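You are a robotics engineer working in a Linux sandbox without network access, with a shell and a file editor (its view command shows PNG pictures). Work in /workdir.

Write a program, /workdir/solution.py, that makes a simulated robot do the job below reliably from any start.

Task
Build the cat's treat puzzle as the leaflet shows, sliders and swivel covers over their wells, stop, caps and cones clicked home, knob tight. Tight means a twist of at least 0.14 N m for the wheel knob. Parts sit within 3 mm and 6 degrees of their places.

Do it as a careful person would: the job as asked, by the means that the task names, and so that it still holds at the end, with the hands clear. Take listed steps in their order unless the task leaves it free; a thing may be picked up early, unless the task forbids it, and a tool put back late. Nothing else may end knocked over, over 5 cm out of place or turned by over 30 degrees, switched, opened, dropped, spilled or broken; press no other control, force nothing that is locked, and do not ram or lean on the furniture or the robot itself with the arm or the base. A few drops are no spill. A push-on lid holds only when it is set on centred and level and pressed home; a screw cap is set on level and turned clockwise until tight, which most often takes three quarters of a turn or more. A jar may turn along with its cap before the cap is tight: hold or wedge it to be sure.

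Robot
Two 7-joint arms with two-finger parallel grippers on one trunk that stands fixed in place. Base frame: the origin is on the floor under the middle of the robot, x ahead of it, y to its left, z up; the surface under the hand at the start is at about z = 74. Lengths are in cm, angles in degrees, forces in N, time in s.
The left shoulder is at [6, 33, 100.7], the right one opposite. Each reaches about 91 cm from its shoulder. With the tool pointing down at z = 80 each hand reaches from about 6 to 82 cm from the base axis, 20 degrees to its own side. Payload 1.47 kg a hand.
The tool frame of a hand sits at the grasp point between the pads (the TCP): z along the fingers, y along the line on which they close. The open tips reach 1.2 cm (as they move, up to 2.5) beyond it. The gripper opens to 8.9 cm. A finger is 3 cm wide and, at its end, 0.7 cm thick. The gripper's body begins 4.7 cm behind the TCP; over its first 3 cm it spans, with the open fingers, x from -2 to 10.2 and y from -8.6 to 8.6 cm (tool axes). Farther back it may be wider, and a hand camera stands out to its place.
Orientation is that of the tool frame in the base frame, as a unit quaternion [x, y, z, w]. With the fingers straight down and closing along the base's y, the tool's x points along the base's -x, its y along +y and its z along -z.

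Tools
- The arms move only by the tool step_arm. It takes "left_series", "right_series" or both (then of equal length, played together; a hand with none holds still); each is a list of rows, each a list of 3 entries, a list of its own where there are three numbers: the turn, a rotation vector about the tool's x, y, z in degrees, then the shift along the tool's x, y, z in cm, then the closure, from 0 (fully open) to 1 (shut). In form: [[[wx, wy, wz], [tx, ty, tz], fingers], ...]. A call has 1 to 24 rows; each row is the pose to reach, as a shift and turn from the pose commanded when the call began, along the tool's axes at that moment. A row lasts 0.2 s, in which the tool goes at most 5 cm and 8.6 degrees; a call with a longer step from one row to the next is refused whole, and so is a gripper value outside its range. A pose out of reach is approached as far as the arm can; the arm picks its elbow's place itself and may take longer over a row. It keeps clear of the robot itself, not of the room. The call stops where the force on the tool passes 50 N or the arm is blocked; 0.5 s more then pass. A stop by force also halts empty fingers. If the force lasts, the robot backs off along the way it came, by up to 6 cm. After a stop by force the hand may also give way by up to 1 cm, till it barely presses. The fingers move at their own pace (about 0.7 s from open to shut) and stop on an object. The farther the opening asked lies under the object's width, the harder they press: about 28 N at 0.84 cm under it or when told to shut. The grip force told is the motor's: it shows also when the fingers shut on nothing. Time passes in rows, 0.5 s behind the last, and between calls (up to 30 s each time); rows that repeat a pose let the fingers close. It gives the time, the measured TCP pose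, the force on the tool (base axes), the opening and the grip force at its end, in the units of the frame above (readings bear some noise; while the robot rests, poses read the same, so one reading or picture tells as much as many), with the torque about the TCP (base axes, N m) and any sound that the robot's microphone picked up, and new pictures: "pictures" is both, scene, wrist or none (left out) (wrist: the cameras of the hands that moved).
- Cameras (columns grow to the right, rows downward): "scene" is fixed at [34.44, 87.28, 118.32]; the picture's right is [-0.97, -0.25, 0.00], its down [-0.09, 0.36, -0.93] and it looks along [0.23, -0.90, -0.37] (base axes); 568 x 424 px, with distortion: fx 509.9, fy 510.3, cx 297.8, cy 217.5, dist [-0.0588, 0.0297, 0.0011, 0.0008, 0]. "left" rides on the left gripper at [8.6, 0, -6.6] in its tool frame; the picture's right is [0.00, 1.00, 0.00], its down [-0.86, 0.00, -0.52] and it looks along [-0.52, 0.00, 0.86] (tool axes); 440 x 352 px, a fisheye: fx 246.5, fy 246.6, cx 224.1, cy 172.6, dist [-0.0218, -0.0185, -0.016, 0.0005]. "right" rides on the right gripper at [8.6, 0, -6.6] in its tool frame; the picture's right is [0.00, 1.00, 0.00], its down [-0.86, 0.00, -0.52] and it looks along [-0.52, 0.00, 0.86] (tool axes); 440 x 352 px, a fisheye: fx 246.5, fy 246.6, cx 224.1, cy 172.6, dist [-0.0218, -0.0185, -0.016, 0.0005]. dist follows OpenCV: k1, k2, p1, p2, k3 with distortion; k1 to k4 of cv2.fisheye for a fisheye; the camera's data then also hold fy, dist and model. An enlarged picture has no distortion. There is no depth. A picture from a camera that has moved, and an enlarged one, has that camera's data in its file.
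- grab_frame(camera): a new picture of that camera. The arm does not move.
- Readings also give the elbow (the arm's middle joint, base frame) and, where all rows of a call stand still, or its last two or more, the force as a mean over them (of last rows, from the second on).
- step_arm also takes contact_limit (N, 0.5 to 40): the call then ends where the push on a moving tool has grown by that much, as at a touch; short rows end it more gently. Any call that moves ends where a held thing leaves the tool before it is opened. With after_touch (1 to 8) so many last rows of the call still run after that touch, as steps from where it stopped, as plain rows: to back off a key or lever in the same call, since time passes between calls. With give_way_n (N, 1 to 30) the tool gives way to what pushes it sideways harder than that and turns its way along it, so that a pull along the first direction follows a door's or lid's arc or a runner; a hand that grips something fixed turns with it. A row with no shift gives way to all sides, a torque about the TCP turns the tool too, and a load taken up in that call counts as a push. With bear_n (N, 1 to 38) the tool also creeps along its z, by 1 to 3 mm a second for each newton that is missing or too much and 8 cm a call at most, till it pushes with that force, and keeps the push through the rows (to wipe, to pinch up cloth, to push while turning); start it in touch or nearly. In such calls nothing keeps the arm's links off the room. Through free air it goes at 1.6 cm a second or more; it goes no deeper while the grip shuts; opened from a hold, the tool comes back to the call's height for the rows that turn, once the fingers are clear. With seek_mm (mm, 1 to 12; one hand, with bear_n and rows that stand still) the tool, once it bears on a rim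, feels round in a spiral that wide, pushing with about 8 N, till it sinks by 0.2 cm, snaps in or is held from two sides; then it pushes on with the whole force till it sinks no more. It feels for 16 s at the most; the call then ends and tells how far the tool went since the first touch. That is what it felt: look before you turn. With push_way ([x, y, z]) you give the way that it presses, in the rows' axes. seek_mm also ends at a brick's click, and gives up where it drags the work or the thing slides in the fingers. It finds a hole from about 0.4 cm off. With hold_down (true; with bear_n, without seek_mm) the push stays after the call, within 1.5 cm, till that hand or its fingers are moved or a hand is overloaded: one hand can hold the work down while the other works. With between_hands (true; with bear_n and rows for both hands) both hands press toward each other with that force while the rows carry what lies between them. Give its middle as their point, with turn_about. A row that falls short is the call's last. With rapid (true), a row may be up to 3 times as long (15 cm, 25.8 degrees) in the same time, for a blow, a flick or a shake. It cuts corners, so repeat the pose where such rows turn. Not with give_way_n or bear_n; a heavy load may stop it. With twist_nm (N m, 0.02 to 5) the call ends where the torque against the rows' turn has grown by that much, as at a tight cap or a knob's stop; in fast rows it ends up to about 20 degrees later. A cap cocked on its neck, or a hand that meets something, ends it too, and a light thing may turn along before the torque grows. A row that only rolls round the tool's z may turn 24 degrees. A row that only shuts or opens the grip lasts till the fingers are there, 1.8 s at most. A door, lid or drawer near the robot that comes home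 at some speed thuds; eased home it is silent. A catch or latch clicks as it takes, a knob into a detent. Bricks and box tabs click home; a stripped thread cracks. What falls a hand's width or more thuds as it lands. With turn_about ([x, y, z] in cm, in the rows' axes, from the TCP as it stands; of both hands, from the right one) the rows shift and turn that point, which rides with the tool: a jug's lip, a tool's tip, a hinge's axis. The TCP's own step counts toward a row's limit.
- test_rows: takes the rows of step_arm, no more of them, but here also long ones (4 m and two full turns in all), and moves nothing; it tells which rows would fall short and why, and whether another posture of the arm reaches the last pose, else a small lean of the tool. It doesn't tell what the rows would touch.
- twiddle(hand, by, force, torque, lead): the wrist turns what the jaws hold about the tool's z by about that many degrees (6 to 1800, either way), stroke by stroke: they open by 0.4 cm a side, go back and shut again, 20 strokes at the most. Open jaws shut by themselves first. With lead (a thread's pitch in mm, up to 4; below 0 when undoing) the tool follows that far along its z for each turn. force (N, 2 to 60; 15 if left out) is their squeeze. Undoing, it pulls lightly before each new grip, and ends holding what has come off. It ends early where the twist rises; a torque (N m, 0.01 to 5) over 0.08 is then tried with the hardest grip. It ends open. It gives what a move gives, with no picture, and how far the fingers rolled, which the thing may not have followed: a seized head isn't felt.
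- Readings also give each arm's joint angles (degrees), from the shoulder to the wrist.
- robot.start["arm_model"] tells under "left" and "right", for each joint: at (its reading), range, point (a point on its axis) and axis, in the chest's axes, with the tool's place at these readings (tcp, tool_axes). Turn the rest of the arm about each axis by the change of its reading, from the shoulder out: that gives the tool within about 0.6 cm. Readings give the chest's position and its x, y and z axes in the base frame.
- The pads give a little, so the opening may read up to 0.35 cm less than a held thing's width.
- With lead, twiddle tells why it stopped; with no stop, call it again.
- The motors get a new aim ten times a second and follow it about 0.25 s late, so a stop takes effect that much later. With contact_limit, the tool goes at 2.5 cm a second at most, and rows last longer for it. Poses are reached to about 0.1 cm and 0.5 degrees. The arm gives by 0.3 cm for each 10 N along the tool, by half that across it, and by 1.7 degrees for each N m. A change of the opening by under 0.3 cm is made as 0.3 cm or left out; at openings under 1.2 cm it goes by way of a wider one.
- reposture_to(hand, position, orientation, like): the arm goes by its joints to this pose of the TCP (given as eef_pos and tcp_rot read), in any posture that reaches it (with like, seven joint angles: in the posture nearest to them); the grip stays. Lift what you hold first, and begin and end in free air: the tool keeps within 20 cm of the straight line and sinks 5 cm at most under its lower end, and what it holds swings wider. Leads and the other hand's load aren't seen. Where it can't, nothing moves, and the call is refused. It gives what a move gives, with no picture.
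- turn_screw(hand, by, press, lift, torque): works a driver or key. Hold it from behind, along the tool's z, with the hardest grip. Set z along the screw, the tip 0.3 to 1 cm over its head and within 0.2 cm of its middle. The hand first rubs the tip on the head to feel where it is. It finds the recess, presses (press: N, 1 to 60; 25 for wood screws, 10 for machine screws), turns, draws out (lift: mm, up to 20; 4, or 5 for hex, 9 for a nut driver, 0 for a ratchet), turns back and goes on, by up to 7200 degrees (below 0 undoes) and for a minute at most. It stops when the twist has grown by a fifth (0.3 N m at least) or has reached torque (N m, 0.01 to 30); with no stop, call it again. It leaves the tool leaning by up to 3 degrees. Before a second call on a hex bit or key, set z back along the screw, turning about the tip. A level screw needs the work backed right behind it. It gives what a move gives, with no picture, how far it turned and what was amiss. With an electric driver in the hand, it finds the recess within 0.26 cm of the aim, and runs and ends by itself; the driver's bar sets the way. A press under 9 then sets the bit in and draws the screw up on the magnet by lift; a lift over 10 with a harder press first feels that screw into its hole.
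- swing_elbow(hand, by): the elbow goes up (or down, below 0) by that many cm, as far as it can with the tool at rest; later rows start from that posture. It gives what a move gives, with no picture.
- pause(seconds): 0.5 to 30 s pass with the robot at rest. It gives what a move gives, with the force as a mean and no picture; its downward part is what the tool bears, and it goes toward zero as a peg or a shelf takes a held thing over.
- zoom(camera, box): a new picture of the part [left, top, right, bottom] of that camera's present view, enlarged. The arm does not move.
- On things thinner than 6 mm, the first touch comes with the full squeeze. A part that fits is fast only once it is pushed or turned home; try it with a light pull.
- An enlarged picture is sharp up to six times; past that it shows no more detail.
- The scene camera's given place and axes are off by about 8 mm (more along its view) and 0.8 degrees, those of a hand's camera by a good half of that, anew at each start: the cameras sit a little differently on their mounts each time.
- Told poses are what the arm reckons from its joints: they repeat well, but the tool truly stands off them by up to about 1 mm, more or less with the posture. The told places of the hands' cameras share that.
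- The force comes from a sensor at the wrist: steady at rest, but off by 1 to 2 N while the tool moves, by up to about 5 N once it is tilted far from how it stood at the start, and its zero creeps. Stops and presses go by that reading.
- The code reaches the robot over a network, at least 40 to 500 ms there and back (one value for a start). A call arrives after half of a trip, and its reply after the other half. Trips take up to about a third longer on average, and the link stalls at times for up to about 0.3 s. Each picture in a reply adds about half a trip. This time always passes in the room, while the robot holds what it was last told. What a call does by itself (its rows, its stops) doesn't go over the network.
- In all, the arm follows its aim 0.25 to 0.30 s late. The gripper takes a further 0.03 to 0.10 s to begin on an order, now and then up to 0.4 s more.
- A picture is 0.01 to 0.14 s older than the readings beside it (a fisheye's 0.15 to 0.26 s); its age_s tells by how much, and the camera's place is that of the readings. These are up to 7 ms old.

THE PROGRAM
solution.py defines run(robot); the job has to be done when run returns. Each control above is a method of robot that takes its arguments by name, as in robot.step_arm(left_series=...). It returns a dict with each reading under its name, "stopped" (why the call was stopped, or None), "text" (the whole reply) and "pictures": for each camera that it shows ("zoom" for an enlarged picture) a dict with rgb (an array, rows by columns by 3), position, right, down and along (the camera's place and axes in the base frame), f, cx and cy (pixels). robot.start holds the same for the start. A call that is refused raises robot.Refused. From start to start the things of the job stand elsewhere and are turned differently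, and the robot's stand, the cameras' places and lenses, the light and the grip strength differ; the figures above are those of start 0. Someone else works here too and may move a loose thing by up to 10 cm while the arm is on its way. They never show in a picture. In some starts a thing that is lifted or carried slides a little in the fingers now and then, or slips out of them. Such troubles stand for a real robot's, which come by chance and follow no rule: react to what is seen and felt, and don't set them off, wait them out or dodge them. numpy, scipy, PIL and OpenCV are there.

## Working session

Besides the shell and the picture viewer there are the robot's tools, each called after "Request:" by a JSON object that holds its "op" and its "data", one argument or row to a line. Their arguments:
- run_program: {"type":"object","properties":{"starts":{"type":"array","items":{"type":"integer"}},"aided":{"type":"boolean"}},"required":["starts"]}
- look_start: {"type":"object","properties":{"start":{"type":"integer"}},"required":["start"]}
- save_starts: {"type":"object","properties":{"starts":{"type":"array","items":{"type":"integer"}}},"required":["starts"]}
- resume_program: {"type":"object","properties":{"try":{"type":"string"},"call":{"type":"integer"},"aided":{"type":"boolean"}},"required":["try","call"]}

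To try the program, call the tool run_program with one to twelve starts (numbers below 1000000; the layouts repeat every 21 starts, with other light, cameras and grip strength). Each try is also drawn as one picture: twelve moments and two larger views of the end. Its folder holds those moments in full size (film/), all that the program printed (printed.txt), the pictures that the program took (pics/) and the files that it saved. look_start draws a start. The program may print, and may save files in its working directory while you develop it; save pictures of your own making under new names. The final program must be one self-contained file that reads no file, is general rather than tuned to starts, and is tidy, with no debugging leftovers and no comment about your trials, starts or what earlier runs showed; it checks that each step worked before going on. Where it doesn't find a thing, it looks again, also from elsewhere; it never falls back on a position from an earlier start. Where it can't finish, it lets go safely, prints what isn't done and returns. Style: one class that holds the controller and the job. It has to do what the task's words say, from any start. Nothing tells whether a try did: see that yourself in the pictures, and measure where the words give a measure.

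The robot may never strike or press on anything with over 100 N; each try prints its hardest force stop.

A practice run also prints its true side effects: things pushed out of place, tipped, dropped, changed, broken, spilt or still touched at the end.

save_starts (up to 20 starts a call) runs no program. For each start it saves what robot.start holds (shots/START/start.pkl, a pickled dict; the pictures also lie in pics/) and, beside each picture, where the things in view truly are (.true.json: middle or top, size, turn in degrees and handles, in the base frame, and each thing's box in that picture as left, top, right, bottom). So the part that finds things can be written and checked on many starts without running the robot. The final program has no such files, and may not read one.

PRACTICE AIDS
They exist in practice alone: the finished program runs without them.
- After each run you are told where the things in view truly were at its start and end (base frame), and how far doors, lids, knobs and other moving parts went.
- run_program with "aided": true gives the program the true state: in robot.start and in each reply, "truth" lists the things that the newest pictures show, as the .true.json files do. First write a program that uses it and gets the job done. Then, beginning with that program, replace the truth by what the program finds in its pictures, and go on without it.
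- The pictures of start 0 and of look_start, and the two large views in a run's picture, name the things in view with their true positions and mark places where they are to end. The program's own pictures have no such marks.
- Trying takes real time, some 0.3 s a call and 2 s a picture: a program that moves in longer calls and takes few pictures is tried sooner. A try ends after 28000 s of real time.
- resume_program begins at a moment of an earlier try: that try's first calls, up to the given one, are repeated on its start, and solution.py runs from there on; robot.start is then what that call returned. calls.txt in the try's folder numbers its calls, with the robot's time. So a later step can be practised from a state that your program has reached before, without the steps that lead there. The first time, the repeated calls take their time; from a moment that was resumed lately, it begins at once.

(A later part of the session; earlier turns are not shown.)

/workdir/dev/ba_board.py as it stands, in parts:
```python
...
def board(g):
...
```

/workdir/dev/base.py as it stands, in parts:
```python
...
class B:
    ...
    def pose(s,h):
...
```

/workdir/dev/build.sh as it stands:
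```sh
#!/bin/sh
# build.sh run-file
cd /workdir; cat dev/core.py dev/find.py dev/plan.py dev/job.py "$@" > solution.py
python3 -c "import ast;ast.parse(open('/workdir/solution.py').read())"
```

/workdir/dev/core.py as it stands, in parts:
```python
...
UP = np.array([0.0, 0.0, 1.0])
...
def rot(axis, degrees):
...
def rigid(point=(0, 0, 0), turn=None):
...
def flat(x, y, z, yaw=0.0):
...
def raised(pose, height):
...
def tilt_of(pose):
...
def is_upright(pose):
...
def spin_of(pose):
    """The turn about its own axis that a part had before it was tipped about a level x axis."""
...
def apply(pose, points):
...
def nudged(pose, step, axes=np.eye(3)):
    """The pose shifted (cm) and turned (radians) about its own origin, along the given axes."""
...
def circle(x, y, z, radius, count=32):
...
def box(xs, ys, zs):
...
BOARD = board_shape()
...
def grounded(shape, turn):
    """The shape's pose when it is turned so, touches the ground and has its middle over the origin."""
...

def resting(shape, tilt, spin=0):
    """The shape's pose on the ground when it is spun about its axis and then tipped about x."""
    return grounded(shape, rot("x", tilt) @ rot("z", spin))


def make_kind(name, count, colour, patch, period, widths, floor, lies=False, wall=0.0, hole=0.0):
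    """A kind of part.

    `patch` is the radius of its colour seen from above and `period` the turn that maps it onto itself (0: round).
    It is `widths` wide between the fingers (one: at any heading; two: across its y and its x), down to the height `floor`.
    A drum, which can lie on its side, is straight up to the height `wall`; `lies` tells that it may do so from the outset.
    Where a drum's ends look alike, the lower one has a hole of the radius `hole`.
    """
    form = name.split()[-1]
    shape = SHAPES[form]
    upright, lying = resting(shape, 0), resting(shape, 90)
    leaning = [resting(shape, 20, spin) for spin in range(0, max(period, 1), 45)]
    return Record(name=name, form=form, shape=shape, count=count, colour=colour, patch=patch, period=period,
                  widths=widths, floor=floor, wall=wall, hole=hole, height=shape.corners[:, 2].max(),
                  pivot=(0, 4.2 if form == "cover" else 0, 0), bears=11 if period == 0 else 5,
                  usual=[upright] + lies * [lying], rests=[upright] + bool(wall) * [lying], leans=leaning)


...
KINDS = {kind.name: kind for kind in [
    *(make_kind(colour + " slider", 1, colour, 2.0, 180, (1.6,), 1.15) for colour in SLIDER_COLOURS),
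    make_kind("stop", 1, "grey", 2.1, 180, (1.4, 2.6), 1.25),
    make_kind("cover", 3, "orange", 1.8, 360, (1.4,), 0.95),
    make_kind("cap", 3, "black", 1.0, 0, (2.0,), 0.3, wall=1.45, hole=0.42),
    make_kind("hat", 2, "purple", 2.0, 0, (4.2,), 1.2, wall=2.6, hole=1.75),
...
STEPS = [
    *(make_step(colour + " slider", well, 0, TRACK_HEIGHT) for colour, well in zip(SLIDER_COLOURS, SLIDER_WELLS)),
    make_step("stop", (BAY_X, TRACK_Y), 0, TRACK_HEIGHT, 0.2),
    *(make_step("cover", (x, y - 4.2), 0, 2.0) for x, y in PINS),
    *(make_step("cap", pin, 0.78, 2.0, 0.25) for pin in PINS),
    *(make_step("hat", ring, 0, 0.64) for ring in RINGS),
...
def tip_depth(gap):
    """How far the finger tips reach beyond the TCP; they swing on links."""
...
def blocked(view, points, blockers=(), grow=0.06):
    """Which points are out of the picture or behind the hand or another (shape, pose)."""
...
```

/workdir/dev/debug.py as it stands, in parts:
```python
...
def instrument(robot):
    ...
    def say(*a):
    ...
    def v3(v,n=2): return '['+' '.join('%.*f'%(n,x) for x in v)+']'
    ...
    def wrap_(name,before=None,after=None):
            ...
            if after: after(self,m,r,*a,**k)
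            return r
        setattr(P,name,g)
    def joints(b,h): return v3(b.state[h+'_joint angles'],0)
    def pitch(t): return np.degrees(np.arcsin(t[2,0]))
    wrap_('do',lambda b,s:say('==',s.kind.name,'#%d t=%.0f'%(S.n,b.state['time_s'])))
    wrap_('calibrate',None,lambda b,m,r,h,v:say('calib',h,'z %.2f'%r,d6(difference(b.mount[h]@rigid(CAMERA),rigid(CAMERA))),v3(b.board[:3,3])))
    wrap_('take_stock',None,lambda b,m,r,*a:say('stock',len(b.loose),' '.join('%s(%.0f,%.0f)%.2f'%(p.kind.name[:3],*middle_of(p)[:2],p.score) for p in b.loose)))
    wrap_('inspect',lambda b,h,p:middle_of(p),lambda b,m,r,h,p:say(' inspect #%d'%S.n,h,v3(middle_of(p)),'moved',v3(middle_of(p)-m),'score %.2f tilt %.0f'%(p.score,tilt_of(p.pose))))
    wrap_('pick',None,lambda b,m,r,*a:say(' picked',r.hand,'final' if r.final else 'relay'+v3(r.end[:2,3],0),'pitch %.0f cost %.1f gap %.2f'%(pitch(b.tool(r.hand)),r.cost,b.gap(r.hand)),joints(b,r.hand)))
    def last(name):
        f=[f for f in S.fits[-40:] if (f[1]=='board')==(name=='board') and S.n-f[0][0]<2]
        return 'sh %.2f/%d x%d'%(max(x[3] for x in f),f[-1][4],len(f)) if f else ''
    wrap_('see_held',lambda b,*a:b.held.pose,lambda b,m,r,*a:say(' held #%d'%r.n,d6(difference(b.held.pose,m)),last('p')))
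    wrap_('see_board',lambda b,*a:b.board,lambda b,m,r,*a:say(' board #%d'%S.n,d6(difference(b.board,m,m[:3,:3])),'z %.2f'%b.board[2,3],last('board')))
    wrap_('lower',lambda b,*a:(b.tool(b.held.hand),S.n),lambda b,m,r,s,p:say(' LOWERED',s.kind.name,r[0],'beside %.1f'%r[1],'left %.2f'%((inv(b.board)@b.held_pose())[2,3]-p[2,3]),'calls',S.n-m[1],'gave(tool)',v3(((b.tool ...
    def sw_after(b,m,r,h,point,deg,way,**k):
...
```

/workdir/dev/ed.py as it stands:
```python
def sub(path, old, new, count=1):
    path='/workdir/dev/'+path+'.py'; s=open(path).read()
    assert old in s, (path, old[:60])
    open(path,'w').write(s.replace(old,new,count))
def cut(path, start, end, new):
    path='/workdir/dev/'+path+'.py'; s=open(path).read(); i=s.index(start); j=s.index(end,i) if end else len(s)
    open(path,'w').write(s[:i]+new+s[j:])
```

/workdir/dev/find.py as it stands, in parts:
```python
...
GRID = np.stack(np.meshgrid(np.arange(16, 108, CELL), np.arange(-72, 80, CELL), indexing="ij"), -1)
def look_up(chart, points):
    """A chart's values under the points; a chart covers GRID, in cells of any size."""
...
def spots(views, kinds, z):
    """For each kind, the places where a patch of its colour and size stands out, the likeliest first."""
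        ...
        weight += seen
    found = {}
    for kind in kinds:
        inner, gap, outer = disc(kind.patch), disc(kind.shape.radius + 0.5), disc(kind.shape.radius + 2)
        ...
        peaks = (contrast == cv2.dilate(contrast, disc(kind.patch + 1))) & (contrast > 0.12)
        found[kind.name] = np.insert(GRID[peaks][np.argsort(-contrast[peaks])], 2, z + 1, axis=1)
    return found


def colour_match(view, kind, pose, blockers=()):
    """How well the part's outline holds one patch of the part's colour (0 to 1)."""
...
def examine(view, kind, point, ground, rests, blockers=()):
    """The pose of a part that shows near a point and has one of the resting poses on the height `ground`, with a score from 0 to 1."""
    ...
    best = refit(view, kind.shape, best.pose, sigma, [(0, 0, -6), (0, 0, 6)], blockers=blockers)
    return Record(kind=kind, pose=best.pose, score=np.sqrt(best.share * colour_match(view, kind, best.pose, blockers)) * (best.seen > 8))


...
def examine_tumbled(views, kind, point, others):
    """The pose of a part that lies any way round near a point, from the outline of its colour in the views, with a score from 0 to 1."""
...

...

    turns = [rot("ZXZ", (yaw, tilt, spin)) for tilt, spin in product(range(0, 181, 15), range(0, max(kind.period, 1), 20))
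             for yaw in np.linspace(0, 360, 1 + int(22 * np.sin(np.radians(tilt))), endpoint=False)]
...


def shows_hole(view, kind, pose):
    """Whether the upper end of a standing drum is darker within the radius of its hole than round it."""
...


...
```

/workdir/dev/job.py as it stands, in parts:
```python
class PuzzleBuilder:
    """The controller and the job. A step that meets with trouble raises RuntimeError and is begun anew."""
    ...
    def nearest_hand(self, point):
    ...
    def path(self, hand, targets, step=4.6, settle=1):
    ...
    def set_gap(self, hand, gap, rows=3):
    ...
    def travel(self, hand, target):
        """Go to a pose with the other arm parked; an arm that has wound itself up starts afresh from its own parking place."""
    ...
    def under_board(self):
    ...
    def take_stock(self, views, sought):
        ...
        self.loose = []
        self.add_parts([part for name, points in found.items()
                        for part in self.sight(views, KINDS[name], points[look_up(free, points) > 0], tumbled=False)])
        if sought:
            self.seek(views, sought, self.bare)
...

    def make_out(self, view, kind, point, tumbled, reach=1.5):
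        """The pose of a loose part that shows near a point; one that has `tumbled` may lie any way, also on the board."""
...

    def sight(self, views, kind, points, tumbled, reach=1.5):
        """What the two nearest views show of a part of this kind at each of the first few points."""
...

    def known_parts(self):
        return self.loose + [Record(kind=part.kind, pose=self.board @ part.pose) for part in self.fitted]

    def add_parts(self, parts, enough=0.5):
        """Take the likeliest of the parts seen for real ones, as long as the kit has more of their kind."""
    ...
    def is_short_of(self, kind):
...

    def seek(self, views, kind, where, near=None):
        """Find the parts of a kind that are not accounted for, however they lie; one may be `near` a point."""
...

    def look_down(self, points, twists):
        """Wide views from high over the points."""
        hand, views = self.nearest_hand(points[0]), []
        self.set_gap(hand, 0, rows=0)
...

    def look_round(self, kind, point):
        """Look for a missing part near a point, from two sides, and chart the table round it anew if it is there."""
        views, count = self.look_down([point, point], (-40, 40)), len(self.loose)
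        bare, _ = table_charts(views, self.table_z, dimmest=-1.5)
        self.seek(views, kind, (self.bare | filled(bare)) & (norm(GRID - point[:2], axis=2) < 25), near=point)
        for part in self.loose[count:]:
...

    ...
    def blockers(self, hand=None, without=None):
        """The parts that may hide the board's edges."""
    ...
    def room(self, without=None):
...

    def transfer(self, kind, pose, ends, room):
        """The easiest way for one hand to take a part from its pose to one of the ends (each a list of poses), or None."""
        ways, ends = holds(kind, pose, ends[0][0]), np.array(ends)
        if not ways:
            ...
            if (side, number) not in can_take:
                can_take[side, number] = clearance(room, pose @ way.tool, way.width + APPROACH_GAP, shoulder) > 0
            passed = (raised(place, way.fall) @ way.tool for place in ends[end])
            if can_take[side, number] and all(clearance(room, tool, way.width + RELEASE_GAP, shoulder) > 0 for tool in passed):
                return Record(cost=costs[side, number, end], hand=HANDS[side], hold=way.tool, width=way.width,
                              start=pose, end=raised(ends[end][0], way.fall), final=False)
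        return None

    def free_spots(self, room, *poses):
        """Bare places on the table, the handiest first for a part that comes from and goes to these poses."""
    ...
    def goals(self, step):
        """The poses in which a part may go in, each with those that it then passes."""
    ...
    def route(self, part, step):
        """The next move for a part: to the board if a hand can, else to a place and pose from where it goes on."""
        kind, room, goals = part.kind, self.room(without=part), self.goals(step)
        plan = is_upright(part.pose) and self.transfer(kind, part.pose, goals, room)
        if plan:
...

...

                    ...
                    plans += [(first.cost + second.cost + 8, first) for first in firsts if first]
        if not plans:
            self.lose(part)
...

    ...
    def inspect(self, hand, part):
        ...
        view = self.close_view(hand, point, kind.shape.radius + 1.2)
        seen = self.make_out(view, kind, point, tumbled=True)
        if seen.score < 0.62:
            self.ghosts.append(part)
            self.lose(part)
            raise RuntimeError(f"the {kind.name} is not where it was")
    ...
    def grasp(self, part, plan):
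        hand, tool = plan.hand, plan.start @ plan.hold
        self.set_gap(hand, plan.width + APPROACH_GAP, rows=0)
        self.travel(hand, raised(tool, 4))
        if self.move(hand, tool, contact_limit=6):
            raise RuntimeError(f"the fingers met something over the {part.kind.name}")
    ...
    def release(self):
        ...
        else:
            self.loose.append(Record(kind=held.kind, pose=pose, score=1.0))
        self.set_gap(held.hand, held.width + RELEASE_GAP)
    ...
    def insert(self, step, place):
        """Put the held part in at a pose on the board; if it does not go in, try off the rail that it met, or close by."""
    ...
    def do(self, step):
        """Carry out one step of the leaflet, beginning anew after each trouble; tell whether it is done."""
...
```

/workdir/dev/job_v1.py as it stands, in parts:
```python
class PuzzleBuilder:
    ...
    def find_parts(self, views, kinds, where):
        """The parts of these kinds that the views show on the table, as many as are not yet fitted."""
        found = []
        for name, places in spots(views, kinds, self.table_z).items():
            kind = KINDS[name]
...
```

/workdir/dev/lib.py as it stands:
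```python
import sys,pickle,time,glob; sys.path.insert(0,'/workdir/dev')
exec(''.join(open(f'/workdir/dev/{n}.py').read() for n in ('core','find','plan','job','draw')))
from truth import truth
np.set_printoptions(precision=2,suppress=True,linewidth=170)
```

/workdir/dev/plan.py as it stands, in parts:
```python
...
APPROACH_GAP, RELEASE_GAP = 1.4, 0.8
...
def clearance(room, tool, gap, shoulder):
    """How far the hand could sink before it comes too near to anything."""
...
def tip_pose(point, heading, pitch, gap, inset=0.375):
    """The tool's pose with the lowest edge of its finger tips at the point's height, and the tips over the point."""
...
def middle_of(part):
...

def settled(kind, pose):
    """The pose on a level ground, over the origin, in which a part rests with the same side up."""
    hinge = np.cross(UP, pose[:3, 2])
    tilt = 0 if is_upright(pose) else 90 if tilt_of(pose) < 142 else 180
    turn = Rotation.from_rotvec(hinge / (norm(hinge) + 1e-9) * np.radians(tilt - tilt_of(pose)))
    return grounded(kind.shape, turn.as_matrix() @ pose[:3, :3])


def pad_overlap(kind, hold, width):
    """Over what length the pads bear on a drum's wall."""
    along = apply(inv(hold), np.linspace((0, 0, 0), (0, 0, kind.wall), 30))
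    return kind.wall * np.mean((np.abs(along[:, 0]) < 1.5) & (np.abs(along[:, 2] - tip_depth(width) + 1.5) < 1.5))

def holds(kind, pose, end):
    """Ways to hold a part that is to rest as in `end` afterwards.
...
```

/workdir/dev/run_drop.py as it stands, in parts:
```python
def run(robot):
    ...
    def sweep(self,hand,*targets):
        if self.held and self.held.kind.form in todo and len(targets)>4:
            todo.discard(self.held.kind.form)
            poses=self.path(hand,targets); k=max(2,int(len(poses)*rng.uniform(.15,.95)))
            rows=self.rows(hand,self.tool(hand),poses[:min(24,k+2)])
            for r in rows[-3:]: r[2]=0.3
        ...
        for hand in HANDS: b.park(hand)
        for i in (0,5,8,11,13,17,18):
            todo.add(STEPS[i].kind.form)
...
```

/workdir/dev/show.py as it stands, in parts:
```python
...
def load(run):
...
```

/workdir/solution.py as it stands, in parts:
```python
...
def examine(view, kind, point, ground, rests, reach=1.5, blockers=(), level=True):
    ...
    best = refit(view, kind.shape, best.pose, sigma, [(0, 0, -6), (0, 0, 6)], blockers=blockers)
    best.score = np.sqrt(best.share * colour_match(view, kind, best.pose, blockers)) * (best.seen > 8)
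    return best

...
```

```bash
cd /workdir; cat > /tmp/e1.py <<'EOF'
exec(open('/workdir/dev/ed.py').read())
sub('core','''    leaning = [resting(shape, 20, spin) for spin in range(0, max(period, 1), 45)]
''','')
sub('core',''', leans=leaning)''',')')
sub('core','''def resting(shape, tilt, spin=0):''','''def resting(shape, tilt, spin=0):''')
sub('find','''product(range(0, 181, 15), range(0, max(kind.period, 1), 20))''','''product(range(0, 91 if kind.hole else 136, 15), range(0, max(kind.period, 1), 20))''')
sub('find','''    return Record(kind=kind, pose=best.pose, score=np.sqrt(best.share * colour_match(view, kind, best.pose, blockers)) * (best.seen > 8))''',
'''    score = np.sqrt(best.share * colour_match(view, kind, best.pose, blockers)) * (best.seen > 8)
    return Record(kind=kind, pose=best.pose, score=score, views=[])''')
sub('find','''def shows_hole(''','''def nearest_views(views, point):
    """The two nearest of the views that show a point."""
    showing = [view for view in views if not blocked(view, point[None], grow=0.3)[0]]
    return sorted(showing, key=lambda view: norm(view.camera[:3, 3] - point))[:2]


def shows_hole(''')
cut('plan','def settled(','def pad_overlap','''def settled(kind, pose):
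    """The pose on a level ground, over the origin, in which a part would be put down with the same side up."""
    tilt = tilt_of(pose)
    if tilt < (38 if kind.wall else 100):
        return resting(kind.shape, 0)
    if kind.wall:
        return resting(kind.shape, 90 if tilt < 142 else 180)
    return resting(kind.shape, tilt, 90 * round(spin_of(pose) / 90))


''')
cut('plan','def holds(',None,'''def holds(kind, pose, end, cramped):
    """Ways to hold a part that is to rest as in `end` afterwards; where it is `cramped`, also higher up.

    Each has the tool's pose in the part's frame, the width between the fingers, a cost, and the height
    from which the part has to fall at the end because the finger tips stand out under it.
    """
    rest, up = settled(kind, pose), end[2, :3]
    waist = apply(rest, UP * max(kind.wall, 0.6) / 2)
    if is_upright(rest):
        low, high = kind.floor, (kind.wall or kind.height) - 0.7
        ways = [(turn, kind.widths[turn // 90 % len(kind.widths)], waist[:2]) for turn in range(0, 360, 15 if len(kind.widths) == 1 else 90)]
    else:
        low, high = 0.2, waist[2] - 0.3
        ways = [(turn, np.ptp(apply(rest, kind.shape.corners)[:, 0]), (0, waist[1])) for turn in (90, 270)]
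    result = []
    if rest[2, :3] @ up > 0.78:
        if kind.wall and abs(up[2]) < 0.5:
            ways += [(turn, kind.height, (0, 0)) for turn in (0, 180)]
        stances = [(pitch, 0) for pitch in range(0, 51, 10)] + list(product((0, 10), (-0.95, 0.95)))
        for (heading, width, place), (pitch, aside), height in product(ways, stances, np.linspace(low, high, 4 if cramped else 1)):
            tool = tip_pose(np.r_[place, height] + rot("z", heading)[:, 0] * aside, heading, pitch, width)
            result.append(Record(tool=inv(rest) @ tool, width=width, cost=5 * abs(aside) + 2 * (height - low), fall=0))
        return result
    for (heading, width, place), pitch in product(ways, (-35, -30, 55, 60)):
        tool = inv(rest) @ tip_pose(np.r_[place, low], heading, pitch, width)
        spare = (apply(tool, box((-1.5, 1.5), (0,), (tip_depth(width),))) @ up).min() - (kind.shape.corners @ up).min() - 0.15
        tries = [Record(tool=rigid(-up * (spare + fall)) @ tool, width=width, cost=3 * fall, fall=fall) for fall in (0, 0.2, 0.4, 0.6)]
        result += [hold for hold in tries if tool[:3, 2] @ up < -0.4 and (not kind.wall or pad_overlap(kind, hold.tool, width) > 0.42)][:1]
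    return result
''')
sub('job','''        self.add_parts([part for name, points in found.items()
                        for part in self.sight(views, KINDS[name], points[look_up(free, points) > 0], tumbled=False)])
''','''        candidates = [(kind, point) for kind, points in zip(KINDS.values(), found) for point in points[look_up(free, points) > 0][:kind.count + 3]]
        self.add_parts([examine(view, kind, point, self.table_z, kind.usual, [(BOARD, self.board), *self.blockers()])
                        for kind, point in candidates for view in nearest_views(views, point)])
''')
sub('find','''    found = {}
''','''    found = []
''')
sub('find','''        found[kind.name] = np.insert(GRID[peaks][np.argsort(-contrast[peaks])], 2, z + 1, axis=1)''','''        found.append(np.insert(GRID[peaks][np.argsort(-contrast[peaks])], 2, z + 1, axis=1))''')
cut('job','    def make_out(','    def known_parts','''    def make_out(self, kind, point, views, without=None):
        """A loose part near a point: resting on the table as the first view shows it, or else tumbled as all the views do."""
        best = examine(views[0], kind, point, self.table_z, kind.rests, [(BOARD, self.board), *self.blockers()])
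        if best.score < 0.85 and len(views) > 1:
            alike = [(part.kind.shape, part.pose) for part in self.known_parts() if part.kind.colour == kind.colour and part is not without]
            other = examine_tumbled(views, kind, point, alike)
            lowest = apply(other.pose, kind.shape.corners)[:, 2].min() - self.table_z
            if other.score > best.score + 0.06 and -0.6 < lowest < 3 + 2.5 * look_up(self.under_board(), middle_of(other)):
                best = Record(kind=kind, pose=raised(other.pose, max(0, -lowest)), score=other.score)
        best.views = views[-2:]
        return best

''')
cut('job','    def seek(','    def look_down','''    def seek(self, views, kind, where, last=None):
        """Find the parts of a kind that are not accounted for, however they lie; one may be round where it was `last`."""
        on_board = self.under_board()
        taken = [middle_of(part) for part in self.known_parts() if part.kind.colour == kind.colour]
        rounds = [[point for point in spots(views, [kind], ground)[0] if look_up(chart, point) and all(norm((point - other)[:2]) > 1.3 for other in taken)]
                  for ground, chart in ((self.table_z, where & (1 - on_board)), (self.board[2, 3], where & on_board))]
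        rounds = [rounds[0][:kind.count + 3] + rounds[1][:kind.count + 3]]
        if last is not None:
            rounds.append([np.r_[last[:2], self.board[2, 3] + 1], *circle(*last[:2], self.board[2, 3] + 1, 6, 6)])
        for points in rounds:
            if self.is_short_of(kind):
                self.add_parts([self.make_out(kind, point, near) for point in points if (near := nearest_views(views, point))], enough=0.62)

''')
sub('job','''        """Look for a missing part near a point, from two sides, and chart the table round it anew if it is there."""
        views, count = self.look_down([point, point], (-40, 40)), len(self.loose)''','''        """Look for a missing part near a point, from three sides, and chart the table round it anew if it is there."""
        views, count = self.look_down([point + (0, aside, 0) for aside in (-8, 0, 8)], (-35, 0, 35)), len(self.loose)''')
sub('job','''< 25), near=point)''','''< 25), last=point)''')
sub('job','''        hand, views = self.nearest_hand(points[0]), []''','''        hand, views = self.nearest_hand(np.mean(points, axis=0)), []''')
sub('job','''    def transfer(self, kind, pose, ends, room):''','''    def transfer(self, kind, pose, ends, room, cramped=False):''')
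sub('job','''        ways, ends = holds(kind, pose, ends[0][0]), np.array(ends)''','''        ways, ends, play = holds(kind, pose, ends[0][0], cramped), np.array(ends), RELEASE_GAP if cramped else APPROACH_GAP''')
sub('job','''clearance(room, pose @ way.tool, way.width + APPROACH_GAP, shoulder) > 0''','''clearance(room, pose @ way.tool, way.width + play, shoulder) > 0''')
sub('job','''hold=way.tool, width=way.width,
''','''hold=way.tool, width=way.width, play=play,
''')
sub('job','''        self.set_gap(hand, plan.width + APPROACH_GAP, rows=0)
        self.travel(hand, raised(tool, 4))
''','''        self.set_gap(hand, plan.width + plan.play, rows=0)
        self.travel(hand, raised(tool, 4))
        part.views = []
''')
cut('job','        plan = is_upright(part.pose) and self.transfer','        if not plans:','''        plan = tilt_of(part.pose) < 8 and part.pose[2, 3] < self.table_z + 0.9 and self.transfer(kind, part.pose, goals, room)
        if plan:
            plan.final = True
            return plan

        def turned(spot, rest):
            return [[spot @ flat(0, 0, 0, turn) @ rest] for turn in range(0, 360, 15)]

        places, plans, rest = self.free_spots(room, part.pose, goals[0][0]), [], settled(kind, part.pose)
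        righted = rest if is_upright(rest) else grounded(kind.shape, rot("x", -90) @ rest[:3, :3])
        head_down = kind.wall and not is_upright(righted)
        for spot in [] if head_down else places[:24]:
            first = self.transfer(kind, part.pose, turned(spot, righted), room)
            second = first and self.transfer(kind, first.end, goals, room)
            plans += [(first.cost + second.cost, first)] if second else []
            if len(plans) == 4:
                break
        starts = [part.pose @ flat(0, 0, 0, spin) for spin in range(0, 360 if head_down else 1, 30)]
        if kind.wall and not is_upright(rest) and min([cost for cost, _ in plans], default=np.inf) > 26:
            upright, lying = kind.rests
            for spot in places[:3]:
                for ends in turned(spot, lying)[::2]:
                    second = self.transfer(kind, ends[0], turned(spot, upright), room)
                    firsts = [self.transfer(kind, start, [ends], room) for start in starts if second]
                    plans += [(first.cost + second.cost + 8, first) for first in firsts if first]
        if not plans:
            room.near = room.heights
            firsts = [self.transfer(kind, start, turned(spot, rest), room, cramped=True) for spot in places[:3] for start in starts]
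            plans = [(first.cost, first) for first in firsts if first]
''')
sub('job','''        seen = self.make_out(view, kind, point, tumbled=True)
        if seen.score < 0.62:
            self.ghosts.append(part)
''','''        seen = self.make_out(kind, point, [view, *part.views], without=part)
        if seen.score < 0.62:
            self.ghosts += [part] if part.views else []
''')
sub('job','''self.loose.append(Record(kind=held.kind, pose=pose, score=1.0))''','''self.loose.append(Record(kind=held.kind, pose=pose, score=1.0, views=[]))''')
EOF
python3 /tmp/e1.py; python3 dev/t9.py; grep -h inspect runs/012_*/log.txt | sed 's/.*score //' | sort | awk '{print substr($1,1,3)}' | uniq -c
```

```text
014_start6 red slider [60.57  2.95 78.42] tilt 4 spin 136 score 0.82 1.2s
014_start6 hat [58.27 -0.99 78.01] tilt 16 spin -0 score 0.96 0.5s
014_start6 red slider [62.03  4.34 77.41] tilt 29 spin 1 score 0.70 1.1s
014_start1 red slider [63.57 24.93 75.29] tilt 121 spin 87 score 0.81 1.2s
014_start1 hat [43.79 -3.68 78.59] tilt 62 spin -0 score 0.90 0.4s
014_start3 red slider [ 69.21 -10.29  75.53] tilt 118 spin -4 score 0.78 1.1s
014_start3 red slider [ 69.27 -10.58  74.95] tilt 121 spin 96 score 0.74 0.5s
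014_start3 knob [55.12 -1.95 78.59] tilt 59 spin -0 score 0.77 0.4s
014_start7 cover [71.72 18.53 73.16] tilt 88 spin 7 score 0.38 2.0s
014_start7 hat [71.21  5.7  77.61] tilt 74 spin 0 score 0.79 0.4s
014_start1 wheel [ 85.39 -25.09  68.75] tilt 123 spin -0 score 0.49 0.6s
014_start3 wheel [ 42.76 -42.8   74.77] tilt 12 spin -0 score 0.81 0.7s
014_start1 cap [42.61 18.9  75.12] tilt 82 spin -0 score 0.75 0.4s
014_start6 stop [35.93 -9.73 75.37] tilt 2 spin 33 score 0.89 1.1s
014_start3 hat [ 44.81 -18.54  76.7 ] tilt 89 spin -0 score 0.77 0.4s
      7 0.8
    102 0.9
      1 1.0
```

```bash
cd /workdir; cat > dev/t10.py <<'EOF'
exec(open('/workdir/dev/show.py').read().split("if __name__")[0])
rng=np.random.default_rng(int(sys.argv[2]))
D=load(sys.argv[1])
b=PuzzleBuilder.__new__(PuzzleBuilder)
b.shoulder={'left':np.array([6,33,100.7]),'right':np.array([6,-33,100.7])}
b.board=D['board']; b.strangers=D['strangers']; b.bare=D['bare']; b.table_z=74.; b.aim=None; b.bad_aims=[]; b.held=None
def drop(kind,room):
    # lowest of a few tilts at one place
    for _ in range(100):
        xy=apply(b.board,(rng.uniform(-14,14),rng.uniform(-9.5,9.5),0))[:2]
        base=rng.choice([0,90]) if kind.wall else rng.choice([0,0,120])
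        if kind.form=='wheel': base=0
        best=None; yaw=rng.uniform(0,360); spin=rng.choice([0,90]) if kind.period and base else 0
        pose=flat(*xy,0,yaw)@resting(kind.shape,base,spin)
        def settle(p):
            pts=apply(p,np.vstack([kind.shape.points,kind.shape.points*[.5,.5,1]]))
            return raised(p,(look_up(room.heights,pts)-pts[:,2]).max())
        pose=settle(pose); com=lambda p:apply(p,kind.shape.centre*[1,1,.75 if kind.wall else .5])[2]
        for it in range(250):
            q=settle(nudged(pose,np.r_[rng.normal(0,.12,2),0,rng.normal(0,.07,3)]))
            if com(q)<com(pose)-.002: pose=q
        if not kind.period: pose=pose@flat(0,0,0,-spin_of(pose))
        if look_up(b.under_board(),apply(pose,kind.shape.centre)) and tilt_of(pose)<142: return pose
for i in (1,4,6,9,12,14,16,17,18):
    st=STEPS[i]; kind=st.kind; b.fitted=[Record(kind=s.kind,pose=s.pose,step=s) for s in STEPS[:i]]; out=[]
    for k in range(8):
        b.loose=[]; pose=drop(kind,b.room()); part=Record(kind=kind,pose=pose,score=1,views=[]); b.loose=[part]; t=time.time()
        try: p=b.route(part,st); out.append('%d>%d%s/%.0f'%(tilt_of(pose),tilt_of(p.end),'c' if p.play<1 else '',p.cost))
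        except RuntimeError: out.append('FAIL%d(%.1f,%.1f,%.1f)'%(tilt_of(pose),*apply(inv(b.board)@pose,kind.shape.centre)))
        if time.time()-t>5: out[-1]+='[%.0fs]'%(time.time()-t)
    print(kind.name,' '.join(out),flush=True)
EOF
(OMP_NUM_THREADS=1 timeout 550 python3 dev/t10.py 012_start0 1 > /tmp/a.txt 2>&1 &  OMP_NUM_THREADS=1 timeout 550 python3 dev/t10.py 012_start6 2 > /tmp/b.txt 2>&1; wait); cat /tmp/a.txt /tmp/b.txt
```

```text
yellow slider 0>0/0 82>0/10 15>0/2 121>31/10 123>123c/2 0>0/0 105>105c/1 0>0/0
stop 0>0/0 8>0/1 17>0/2 0>0/0 0>0/0 13>0/1 1>0/0 0>0/0
cover FAIL128(-6.7,2.0,0.9) 25>0/3 5>0/1 0>0/0 11>0/2 0>0/0 0>0/1 0>0/0
cap 0>0/0 0>0/10 0>0/0 0>0/0 90>89c/4 0>0/8 46>0/10 0>0/0
hat 0>0/0 0>0/0 79>89c/3 120>89c/7 89>0/10 79>89c/3 89>0/10 20>0/2
cone 0>0/0 0>0/0 0>0/0 89>89/6 0>0c/6 89>89/0 0>0/0 90>89c/8
cone 0>0c/3 0>0/5 91>89c/6 FAIL110(7.9,-3.8,1.5) 79>89c/8 FAIL90(1.7,0.6,1.1) FAIL89(-7.7,1.4,1.1) FAIL64(-5.9,6.7,1.9)
wheel 9>0/1 0>0/0 16>0/2 0>0/0 7>0/1 0>0/0 0>0/0 21>0/2
knob 89>0/10 90>89/6 0>0/0 90>0/10 89>89/1 27>0/3 89>0/10 FAIL54(-9.8,6.9,1.8)
yellow slider 5>0/1 135>135c/8 0>0/0 126>126c/7 0>0/0 7>0/2 126>126c/7 0>0/1
stop 0>0/1 37>0/5 0>0/4 119>119c/2 0>0/0 0>0/8 8>0/1 12>0/3
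cover 35>0/4 128>128c/4 134>134c/9 0>0/2 0>0/5 25>0/3 0>0/2 0>0/0
cap 90>89c/8 FAIL98(-3.8,-7.3,1.5) 0>0/0 90>89/1 89>0/14 89>0/14 0>0/5 89>89/5
hat 89>89/0 89>89/1 18>0/1 18>0/2 0>0/0 0>0/4 90>89/9 0>0/0
cone 89>89/5 FAIL74(-8.7,6.2,1.9) 0>0/3 0>0/0 0>0/0 89>89/6 FAIL90(-2.8,1.0,1.1) 89>89c/7
cone 0>0/0 FAIL81(-3.3,-3.7,1.4) 90>0/11 20>0/8 0>0/1 90>89/16 89>89/4 89>89/3
wheel 12>0/1 42>0/7 30>0/2 0>0/4 23>0/3 0>0/0 11>0/1 3>0/1
knob 0>0/4 89>89/2 90>89c/2 0>0/2 0>0c/5 0>0/0 0>0/0 FAIL89(-8.4,0.8,1.5)
```

```bash
cd /workdir; cat > /tmp/e2.py <<'EOF'
exec(open('/workdir/dev/ed.py').read())
sub('run_drop','''        if self.held and self.held.kind.form in todo and len(targets)>4:
            todo.discard(self.held.kind.form)
            poses=self.path(hand,targets); k=max(2,int(len(poses)*rng.uniform(.15,.95)))
''','''        poses=self.path(hand,targets); over=[i for i,p in enumerate(poses[:22]) if look_up(self.under_board(),p[:3,3])] if self.held else []
        if self.held and self.held.kind.form in todo and len(targets)>4 and len(over)>1 and over[0]>0:
            todo.discard(self.held.kind.form)
            k=max(2,int(rng.choice(over[:-1])))
''')
sub('run_drop','(0,5,8,11,13,17,18)','(0,4,5,8,11,13,17,18)')
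sub('debug',"wrap_('inspect',lambda b,h,p:middle_of(p)","wrap_('make_out',None,lambda b,m,r,k,p,vs,**kw:len(vs)>1 and say('   make_out',[getattr(v,'n',0) for v in vs],k.name,v3(p,0),'->',v3(middle_of(r),1),'tilt %.0f score %.2f'%(tilt_of(r.pose),r.score)))\n    wrap_('inspect',lambda b,h,p:middle_of(p)")
EOF
python3 /tmp/e2.py; sh dev/build.sh dev/debug.py dev/run_drop.py; python3 -m pyflakes solution.py 2>&1 | head; grep -n "sight(\|leans\|tumbled" dev/job.py
```

```text
python3.13: No module named pyflakes
261:        """Chart the table anew; parts of the kind that is `sought` may have tumbled."""
279:        """A loose part near a point: resting on the table as the first view shows it, or else tumbled as all the views do."""
283:            other = examine_tumbled(views, kind, point, alike)
```

Request:
{"op": "run_program", "data": {
  "starts": [1,3,7,10]
}}

```text
start 1: the program ran to its end; ended at 958 s after 520 calls; force stops 0; side effects: puzzle hat2 is still touched; picture: runs/015_start1/film.png
truly, at the start (base frame, cm): puzzle board middle [55.1, 5.1, 77.0], turned 7.0 degrees; red slider middle [65.0, 24.4, 75.3], turned -153.0 degrees; yellow slider middle [58.0, 29.7, 75.3], turned -74.0 degrees; green slider middle [74.2, 26.4, 75.3], turned 36.0 degrees; blue slider middle [77.7, 34.2, 75.3], turned 111.0 degrees; swivel cover middle [50.1, 45.7, 75.2], turned 36.0 degrees; swivel cover middle [37.7, 28.5, 75.2], turned -67.0 degrees; swivel cover middle [71.8, 41.8, 75.2], turned -84.0 degrees; treat hat middle [41.8, -12.1, 75.4], turned 7.0 degrees; treat hat middle [50.3, -24.1, 75.4], turned 175.0 degrees; treat wheel middle [82.6, -25.2, 75.3], turned -128.0 degrees; track stop middle [48.2, -39.2, 75.3], turned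 150.0 degrees; pin cap middle [76.0, 12.5, 74.8], turned 67.0 degrees; pin cap middle [50.4, 29.6, 74.8], turned 81.0 degrees; pin cap middle [69.3, 32.7, 74.8], turned 138.0 degrees; paw cone middle [71.2, -16.9, 75.1], turned 47.0 degrees
truly, at the end (base frame, cm): puzzle board middle [55.1, 5.1, 77.0], turned 7.0 degrees; red slider middle [44.3, -3.8, 77.5], turned 7.0 degrees; yellow slider middle [58.0, 29.7, 75.3], turned -74.0 degrees; green slider middle [74.2, 26.4, 75.3], turned 36.0 degrees; blue slider middle [77.7, 34.2, 75.3], turned 111.0 degrees; swivel cover middle [50.1, 45.7, 75.2], turned 36.0 degrees; swivel cover middle [42.3, 9.6, 77.4], turned 8.0 degrees; swivel cover middle [71.8, 41.8, 75.2], turned -84.0 degrees; treat hat middle [43.7, 2.4, 77.6], turned -20.0 degrees; treat hat middle [17.5, -8.5, 75.4], turned 179.0 degrees; treat wheel middle [62.2, 11.5, 77.5], turned -94.0 degrees; track stop middle [64.8, -1.2, 77.5], turned -173.0 degrees; pin cap middle [42.0, 12.0, 77.8], turned 74.0 degrees; pin cap middle [48.0, 20.3, 75.0], turned 102.0 degrees; pin cap middle [69.3, 32.7, 74.8], turned 138.0 degrees; paw cone middle [71.2, -16.9, 75.1], turned 47.0 degrees
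red slider True 118; stop True 163; cover True 201; cap True 246; hat True 312; cone True 412; wheel True 453; knob True 520;

start 3: the program ran to its end; ended at 1815 s after 893 calls; force stops 0; side effects: none; picture: runs/015_start3/film.png
truly, at the start (base frame, cm): puzzle board middle [47.8, -5.4, 77.0], turned 5.0 degrees; red slider middle [71.5, -4.9, 75.3], turned -14.0 degrees; yellow slider middle [56.1, 34.3, 75.3], turned 33.0 degrees; green slider middle [84.4, 23.8, 75.3], turned 104.0 degrees; blue slider middle [44.0, 19.6, 75.3], turned -19.0 degrees; swivel cover middle [69.6, 10.7, 75.2], turned 159.0 degrees; swivel cover middle [66.4, 37.0, 75.2], turned -160.0 degrees; swivel cover middle [61.8, 22.3, 75.2], turned -74.0 degrees; treat hat middle [87.8, -31.1, 75.4], turned 13.0 degrees; treat hat middle [58.1, -40.0, 75.4], turned 163.0 degrees; treat wheel middle [42.7, -42.7, 75.3], turned -65.0 degrees; track stop middle [72.7, -35.5, 75.3], turned -104.0 degrees; pin cap middle [70.3, 28.0, 74.8], turned -140.0 degrees; pin cap middle [62.1, 16.0, 74.8], turned -105.0 degrees; pin cap middle [69.3, 19.4, 74.8], turned 169.0 degrees; paw cone middle [71.8, -21.3, 75.1], turned -148.0 degrees
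truly, at the end (base frame, cm): puzzle board middle [47.8, -5.4, 77.0], turned 5.0 degrees; red slider middle [36.7, -13.9, 77.5], turned 5.0 degrees; yellow slider middle [56.1, 34.3, 75.3], turned 33.0 degrees; green slider middle [84.4, 23.8, 75.3], turned 104.0 degrees; blue slider middle [44.0, 19.6, 75.3], turned -19.0 degrees; swivel cover middle [35.1, -0.5, 77.4], turned 6.0 degrees; swivel cover middle [66.4, 37.0, 75.2], turned -160.0 degrees; swivel cover middle [43.2, 8.5, 75.2], turned -18.0 degrees; treat hat middle [36.2, -7.6, 77.6], turned -21.0 degrees; treat hat middle [58.1, -40.0, 75.4], turned 163.0 degrees; treat wheel middle [49.8, -19.3, 76.9], turned -28.0 degrees; track stop middle [52.0, -28.0, 75.4], turned 45.0 degrees; pin cap middle [34.9, 1.9, 77.8], turned 121.0 degrees; pin cap middle [40.3, 3.8, 77.2], turned -51.0 degrees; pin cap middle [69.3, 19.4, 74.8], turned 169.0 degrees; paw cone middle [39.2, -30.1, 75.1], turned -154.0 degrees
red slider True 91; stop False 273; cover True 332; cap True 433; hat True 476; cone True 615; wheel False 834; knob True 893;

start 7: the program ran to its end; ended at 1814 s after 1179 calls; force stops 0; side effects: none; picture: runs/015_start7/film.png
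truly, at the start (base frame, cm): puzzle board middle [72.5, -5.9, 77.0], turned -91.0 degrees; red slider middle [51.8, 4.3, 75.3], turned -131.0 degrees; yellow slider middle [55.0, 12.9, 75.3], turned -160.0 degrees; green slider middle [88.1, 25.8, 75.3], turned 83.0 degrees; blue slider middle [58.0, 22.3, 75.3], turned 157.0 degrees; swivel cover middle [72.5, 33.8, 75.2], turned -46.0 degrees; swivel cover middle [50.8, 36.3, 75.2], turned -155.0 degrees; swivel cover middle [68.4, 16.9, 75.2], turned -100.0 degrees; treat hat middle [59.6, -28.3, 75.4], turned -146.0 degrees; treat hat middle [56.2, -19.8, 75.4], turned -1.0 degrees; treat wheel middle [84.6, -35.9, 75.3], turned -172.0 degrees; track stop middle [75.2, -30.6, 75.3], turned -122.0 degrees; pin cap middle [78.8, 17.4, 74.8], turned -148.0 degrees; pin cap middle [77.7, 22.6, 74.8], turned 6.0 degrees; pin cap middle [46.0, 18.9, 74.8], turned -5.0 degrees; paw cone middle [50.8, -14.3, 75.1], turned 10.0 degrees
truly, at the end (base frame, cm): puzzle board middle [72.0, -5.7, 77.0], turned -88.0 degrees; red slider middle [64.2, 6.0, 77.5], turned -88.0 degrees; yellow slider middle [55.0, 12.9, 75.3], turned -160.0 degrees; green slider middle [88.1, 25.8, 75.3], turned 83.0 degrees; blue slider middle [58.0, 22.3, 75.3], turned 157.0 degrees; swivel cover middle [72.5, 33.8, 75.2], turned -46.0 degrees; swivel cover middle [75.7, 9.0, 77.4], turned -77.0 degrees; swivel cover middle [77.9, 5.8, 77.4], turned -69.0 degrees; treat hat middle [59.6, -28.3, 75.4], turned -146.0 degrees; treat hat middle [70.5, 6.0, 77.6], turned -62.0 degrees; treat wheel middle [77.6, -13.4, 77.5], turned -86.0 degrees; track stop middle [70.1, -24.0, 75.8], turned 113.0 degrees; pin cap middle [79.7, 11.4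, 74.8], turned -147.0 degrees; pin cap middle [80.0, 6.7, 77.8], turned 29.0 degrees; pin cap middle [46.0, 18.9, 74.8], turned -5.0 degrees; paw cone middle [70.2, -6.3, 78.2], turned 164.0 degrees
red slider True 104; stop False 211; cover False 638; cap True 749; hat True 817; cone True 970; wheel True 1033; knob False 1179;

start 10: the program ran to its end; ended at 1631 s after 846 calls; force stops 0; side effects: none; picture: runs/015_start10/film.png
truly, at the start (base frame, cm): puzzle board middle [71.6, 3.7, 77.0], turned -90.0 degrees; red slider middle [77.7, 35.1, 75.3], turned -25.0 degrees; yellow slider middle [51.3, 29.5, 75.3], turned 20.0 degrees; green slider middle [58.9, 27.6, 75.3], turned -100.0 degrees; blue slider middle [69.9, 50.1, 75.3], turned 48.0 degrees; swivel cover middle [53.8, 8.0, 75.2], turned 10.0 degrees; swivel cover middle [71.8, 24.7, 75.2], turned -42.0 degrees; swivel cover middle [85.7, 33.2, 75.2], turned 6.0 degrees; treat hat middle [58.5, -42.4, 75.4], turned -38.0 degrees; treat hat middle [77.1, -17.9, 75.4], turned 32.0 degrees; treat wheel middle [66.3, -27.8, 75.3], turned 127.0 degrees; track stop middle [46.2, 0.7, 75.3], turned -50.0 degrees; pin cap middle [63.7, 44.8, 74.8], turned 148.0 degrees; pin cap middle [80.8, 23.3, 74.8], turned 179.0 degrees; pin cap middle [47.9, 10.5, 74.8], turned -79.0 degrees; paw cone middle [88.4, -26.3, 75.1], turned -157.0 degrees
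truly, at the end (base frame, cm): puzzle board middle [70.1, 2.7, 77.0], turned -90.0 degrees; red slider middle [62.6, 14.5, 77.5], turned 90.0 degrees; yellow slider middle [51.3, 29.5, 75.3], turned 20.0 degrees; green slider middle [58.9, 27.6, 75.3], turned -100.0 degrees; blue slider middle [69.9, 50.1, 75.3], turned 48.0 degrees; swivel cover middle [76.1, 14.9, 77.4], turned -88.0 degrees; swivel cover middle [74.0, 20.2, 75.2], turned -103.0 degrees; swivel cover middle [85.7, 33.2, 75.2], turned 6.0 degrees; treat hat middle [43.9, 3.9, 76.1], turned 60.0 degrees; treat hat middle [68.6, 14.6, 77.6], turned 38.0 degrees; treat wheel middle [75.5, -5.0, 77.5], turned 141.0 degrees; track stop middle [62.6, -6.2, 77.5], turned -90.0 degrees; pin cap middle [63.7, 44.8, 74.8], turned 148.0 degrees; pin cap middle [78.4, 15.0, 77.8], turned 122.0 degrees; pin cap middle [52.1, 11.9, 75.0], turned 151.0 degrees; paw cone middle [62.1, -17.6, 75.1], turned 4.0 degrees
red slider True 180; stop True 244; cover True 282; cap True 394; hat True 488; cone True 613; wheel True 786; knob True 846;
```

```bash
cd /workdir; for s in 1 3; do echo "--- $s"; grep -E '!!|>> (put|take|surv)|leant|REFUSED|found|DROPPED|END|^==|picked.*relay' runs/015_start$s/log.txt | sed 's/RuntimeError//' | cut -c1-150; done
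```

```text
--- 1
== red slider #2 t=7
 >> survey #2
 DROPPED #50 red slider [64.9 -1.1 82.3] [ 8.9 -7.5  6.1]
!! travel #51 ('the left arm was stopped: the held thing left the tool (test)')
 found red[64.4 7.4 77.5]0.84/8
!! route #69 ('no hand can take the red slider where it lies')
 found red[64.3 7.5 77.6]0.80/5
 picked left relay[52 -12] pitch -3 cost 1.2 gap 1.57 [12 45 15 79 -9 60 66]
== stop #118 t=240
 DROPPED #125 stop [64.9 -1.2 82.5] [ 8.9 -7.5  6.2]
!! travel #126 ('the right arm was stopped: the held thing left the tool (test)')
 found sto[60.4 -9.5 75.3]0.90/0
== cover #163 t=316
 DROPPED #170 cover [42.5  7.8 83.3] [-12.2   4.2   7. ]
!! travel #171 ('the right arm was stopped: the held thing left the tool (test)')
 found cov[35.0 12.2 75.2]0.96/0
== cap #201 t=390
 DROPPED #208 cap [42.  11.9 82.8] [-12.1   8.3   6.5]
!! travel #209 ('the left arm was stopped: the held thing left the tool (test)')
 found cap[47.9 20.4 75.0]0.75/90
== hat #246 t=466
 DROPPED #257 hat [43.5  2.4 82.1] [-11.9  -1.3   5.8]
!! travel #258 ('the right arm was stopped: the held thing left the tool (test)')
 >> put_aside #259
!! set_down #261 ('the hat has slipped from the fingers')
 found 
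 >> survey #271
== cone #312 t=584
 picked right relay[46 -17] pitch 0 cost 0.3 gap 2.20 [-5 45 29 89 -26 53 -35]
 picked right relay[44 -12] pitch -35 cost 10.5 gap 2.15 [5 43 24 90 -17 86 5]
 DROPPED #353 cone [56.   3.4 81.7] [ 0.6 -1.8  5.5]
!! travel #354 ('the right arm was stopped: the held thing left the tool (test)')
 found con[52.5 -2.8 77.8]0.85/81
 picked left relay[48 -16] pitch -22 cost 9.3 gap 2.20 [34 48 14 72 -24 80 -29]
== wheel #412 t=758
 DROPPED #422 wheel [52.1 -0.2 85.7] [-3.6 -5.   9.4]
!! travel #423 ('the right arm was stopped: the held thing left the tool (test)')
 found whe[57.0 -10.0 75.3]0.97/0
== knob #453 t=838
 DROPPED #462 knob [61.9 11.2 84.6] [7.6 5.2 8.4]
!! travel #463 ('the right arm was stopped: the held thing left the tool (test)')
 found kno[62.3 5.0 77.1]0.86/4
 picked left relay[52 -12] pitch 31 cost 6.6 gap 2.99 [61 44 -32 93 -14 46 93]
END calls 520 real 1111 cpu 76
--- 3
== red slider #2 t=7
 >> survey #2
 DROPPED #49 red slider [ 60.6 -10.1  82.4] [12.4 -5.9  6.2]
!! travel #50 ('the left arm was stopped: the held thing left the tool (test)')
 found red[68.4 -6.5 75.3]0.88/0
== stop #91 t=180
 DROPPED #98 stop [ 57.2 -12.1  82.6] [ 8.7 -7.6  6.3]
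!! travel #99 ('the right arm was stopped: the held thing left the tool (test)')
 found sto[60.0 -22.6 75.4]0.93/133
 picked right relay[47 -28] pitch -0 cost 1.6 gap 4.32 [12 29 -2 111 0 39 -84]
!! inspect #121 ('the stop is not where it was')
 found sto[48.1 -27.9 75.5]0.95/133
 picked right relay[47 -25] pitch -0 cost 5.1 gap 4.28 [3 10 4 140 -2 31 11]
!! inspect #142 ('the stop is not where it was')
 found sto[48.0 -23.9 75.4]0.94/133
 picked right relay[51 -27] pitch -0 cost 5.4 gap 4.32 [25 11 -13 139 4 30 -35]
!! inspect #163 ('the stop is not where it was')
 found sto[62.0 -11.7 75.3]0.75/0
 >> survey #170
!! route #192 ('no hand can take the stop where it lies')
 found 
 >> survey #200
!! route #219 ('no hand can take the stop where it lies')
 found 
 >> survey #227
!! route #246 ('no hand can take the stop where it lies')
 found 
 >> survey #254
!! route #273 ('no hand can take the stop where it lies')
== cover #273 t=564
 DROPPED #282 cover [37.3 -0.3 82.9] [-10.    5.9   6.6]
!! travel #283 ('the left arm was stopped: the held thing left the tool (test)')
 found 
 >> survey #292
== cap #332 t=692
 DROPPED #339 cap [34.8  1.9 82.6] [-12.1   8.4   6.4]
!! travel #340 ('the left arm was stopped: the held thing left the tool (test)')
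 found cap[46.9 -12.9 76.5]0.84/51
!! route #349 ('no hand can take the cap where it lies')
 found cap[39.7 4.5 75.0]0.83/90
!! route #358 ('no hand can take the cap where it lies')
 found cap[44.5 -1.2 76.7]0.85/5
!! route #374 ('no hand can take the cap where it lies')
 found cap[42.0 -13.5 76.2]0.78/54
 >> survey #380
== hat #433 t=890
 DROPPED #444 hat [ 34.8 -14.6  83.6] [-13.6  -8.    7.3]
!! travel #445 ('the right arm was stopped: the held thing left the tool (test)')
 found hat[41.8 -21.2 75.5]0.98/0
== cone #476 t=974
!! grasp #481 ('the fingers did not close on the cone')
!! inspect #485 ('the cone is not where it was')
 found 
 >> survey #492
 picked right relay[46 -24] pitch 0 cost 0.6 gap 2.21 [-0 35 14 101 -11 45 51]
 picked left relay[28 -8] pitch -30 cost 11.3 gap 2.18 [55 47 11 85 -51 46 -83]
 DROPPED #537 cone [ 33.8 -15.7  82.7] [-14.9  -9.    6.5]
!! travel #538 ('the left arm was stopped: the held thing left the tool (test)')
 found con[39.3 -30.2 75.1]0.84/90
 picked right relay[31 10] pitch 20 cost 6.0 gap 3.91 [46 64 -42 66 21 56 67]
 picked right relay[36 12] pitch -30 cost 10.4 gap 2.18 [60 49 -0 74 0 87 -0]
== wheel #615 t=1234
 DROPPED #622 wheel [52.2 -9.1 85.4] [ 4.  -4.1  9.1]
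!! travel #623 ('the right arm was stopped: the held thing left the tool (test)')
 found whe[49.9 -19.0 75.3]0.71/0
!! inspect #632 ('the wheel is not where it was')
 found 
 >> survey #640
 >> survey #663
!! fetch #684 ('no wheel could be fetched')
 >> survey #688
!! inspect #712 ('the wheel is not where it was')
 found whe[50.0 -18.8 75.3]0.76/0
 >> survey #718
!! inspect #744 ('the wheel is not where it was')
 found whe[50.1 -18.8 75.4]0.76/0
!! inspect #754 ('the wheel is not where it was')
 found 
 >> survey #761
 >> survey #783
!! fetch #804 ('no wheel could be fetched')
 >> survey #808
!! inspect #834 ('the wheel is not where it was')
== knob #834 t=1709
 DROPPED #843 knob [56.1 -5.1 83.8] [ 8.3 -0.5  7.6]
!! travel #844 ('the right arm was stopped: the held thing left the tool (test)')
 found kno[57.7 -12.6 77.0]0.95/5
 picked right relay[52 12] pitch 12 cost 3.7 gap 2.96 [37 26 -13 112 -10 38 80]
END calls 893 real 1867 cpu 292
```

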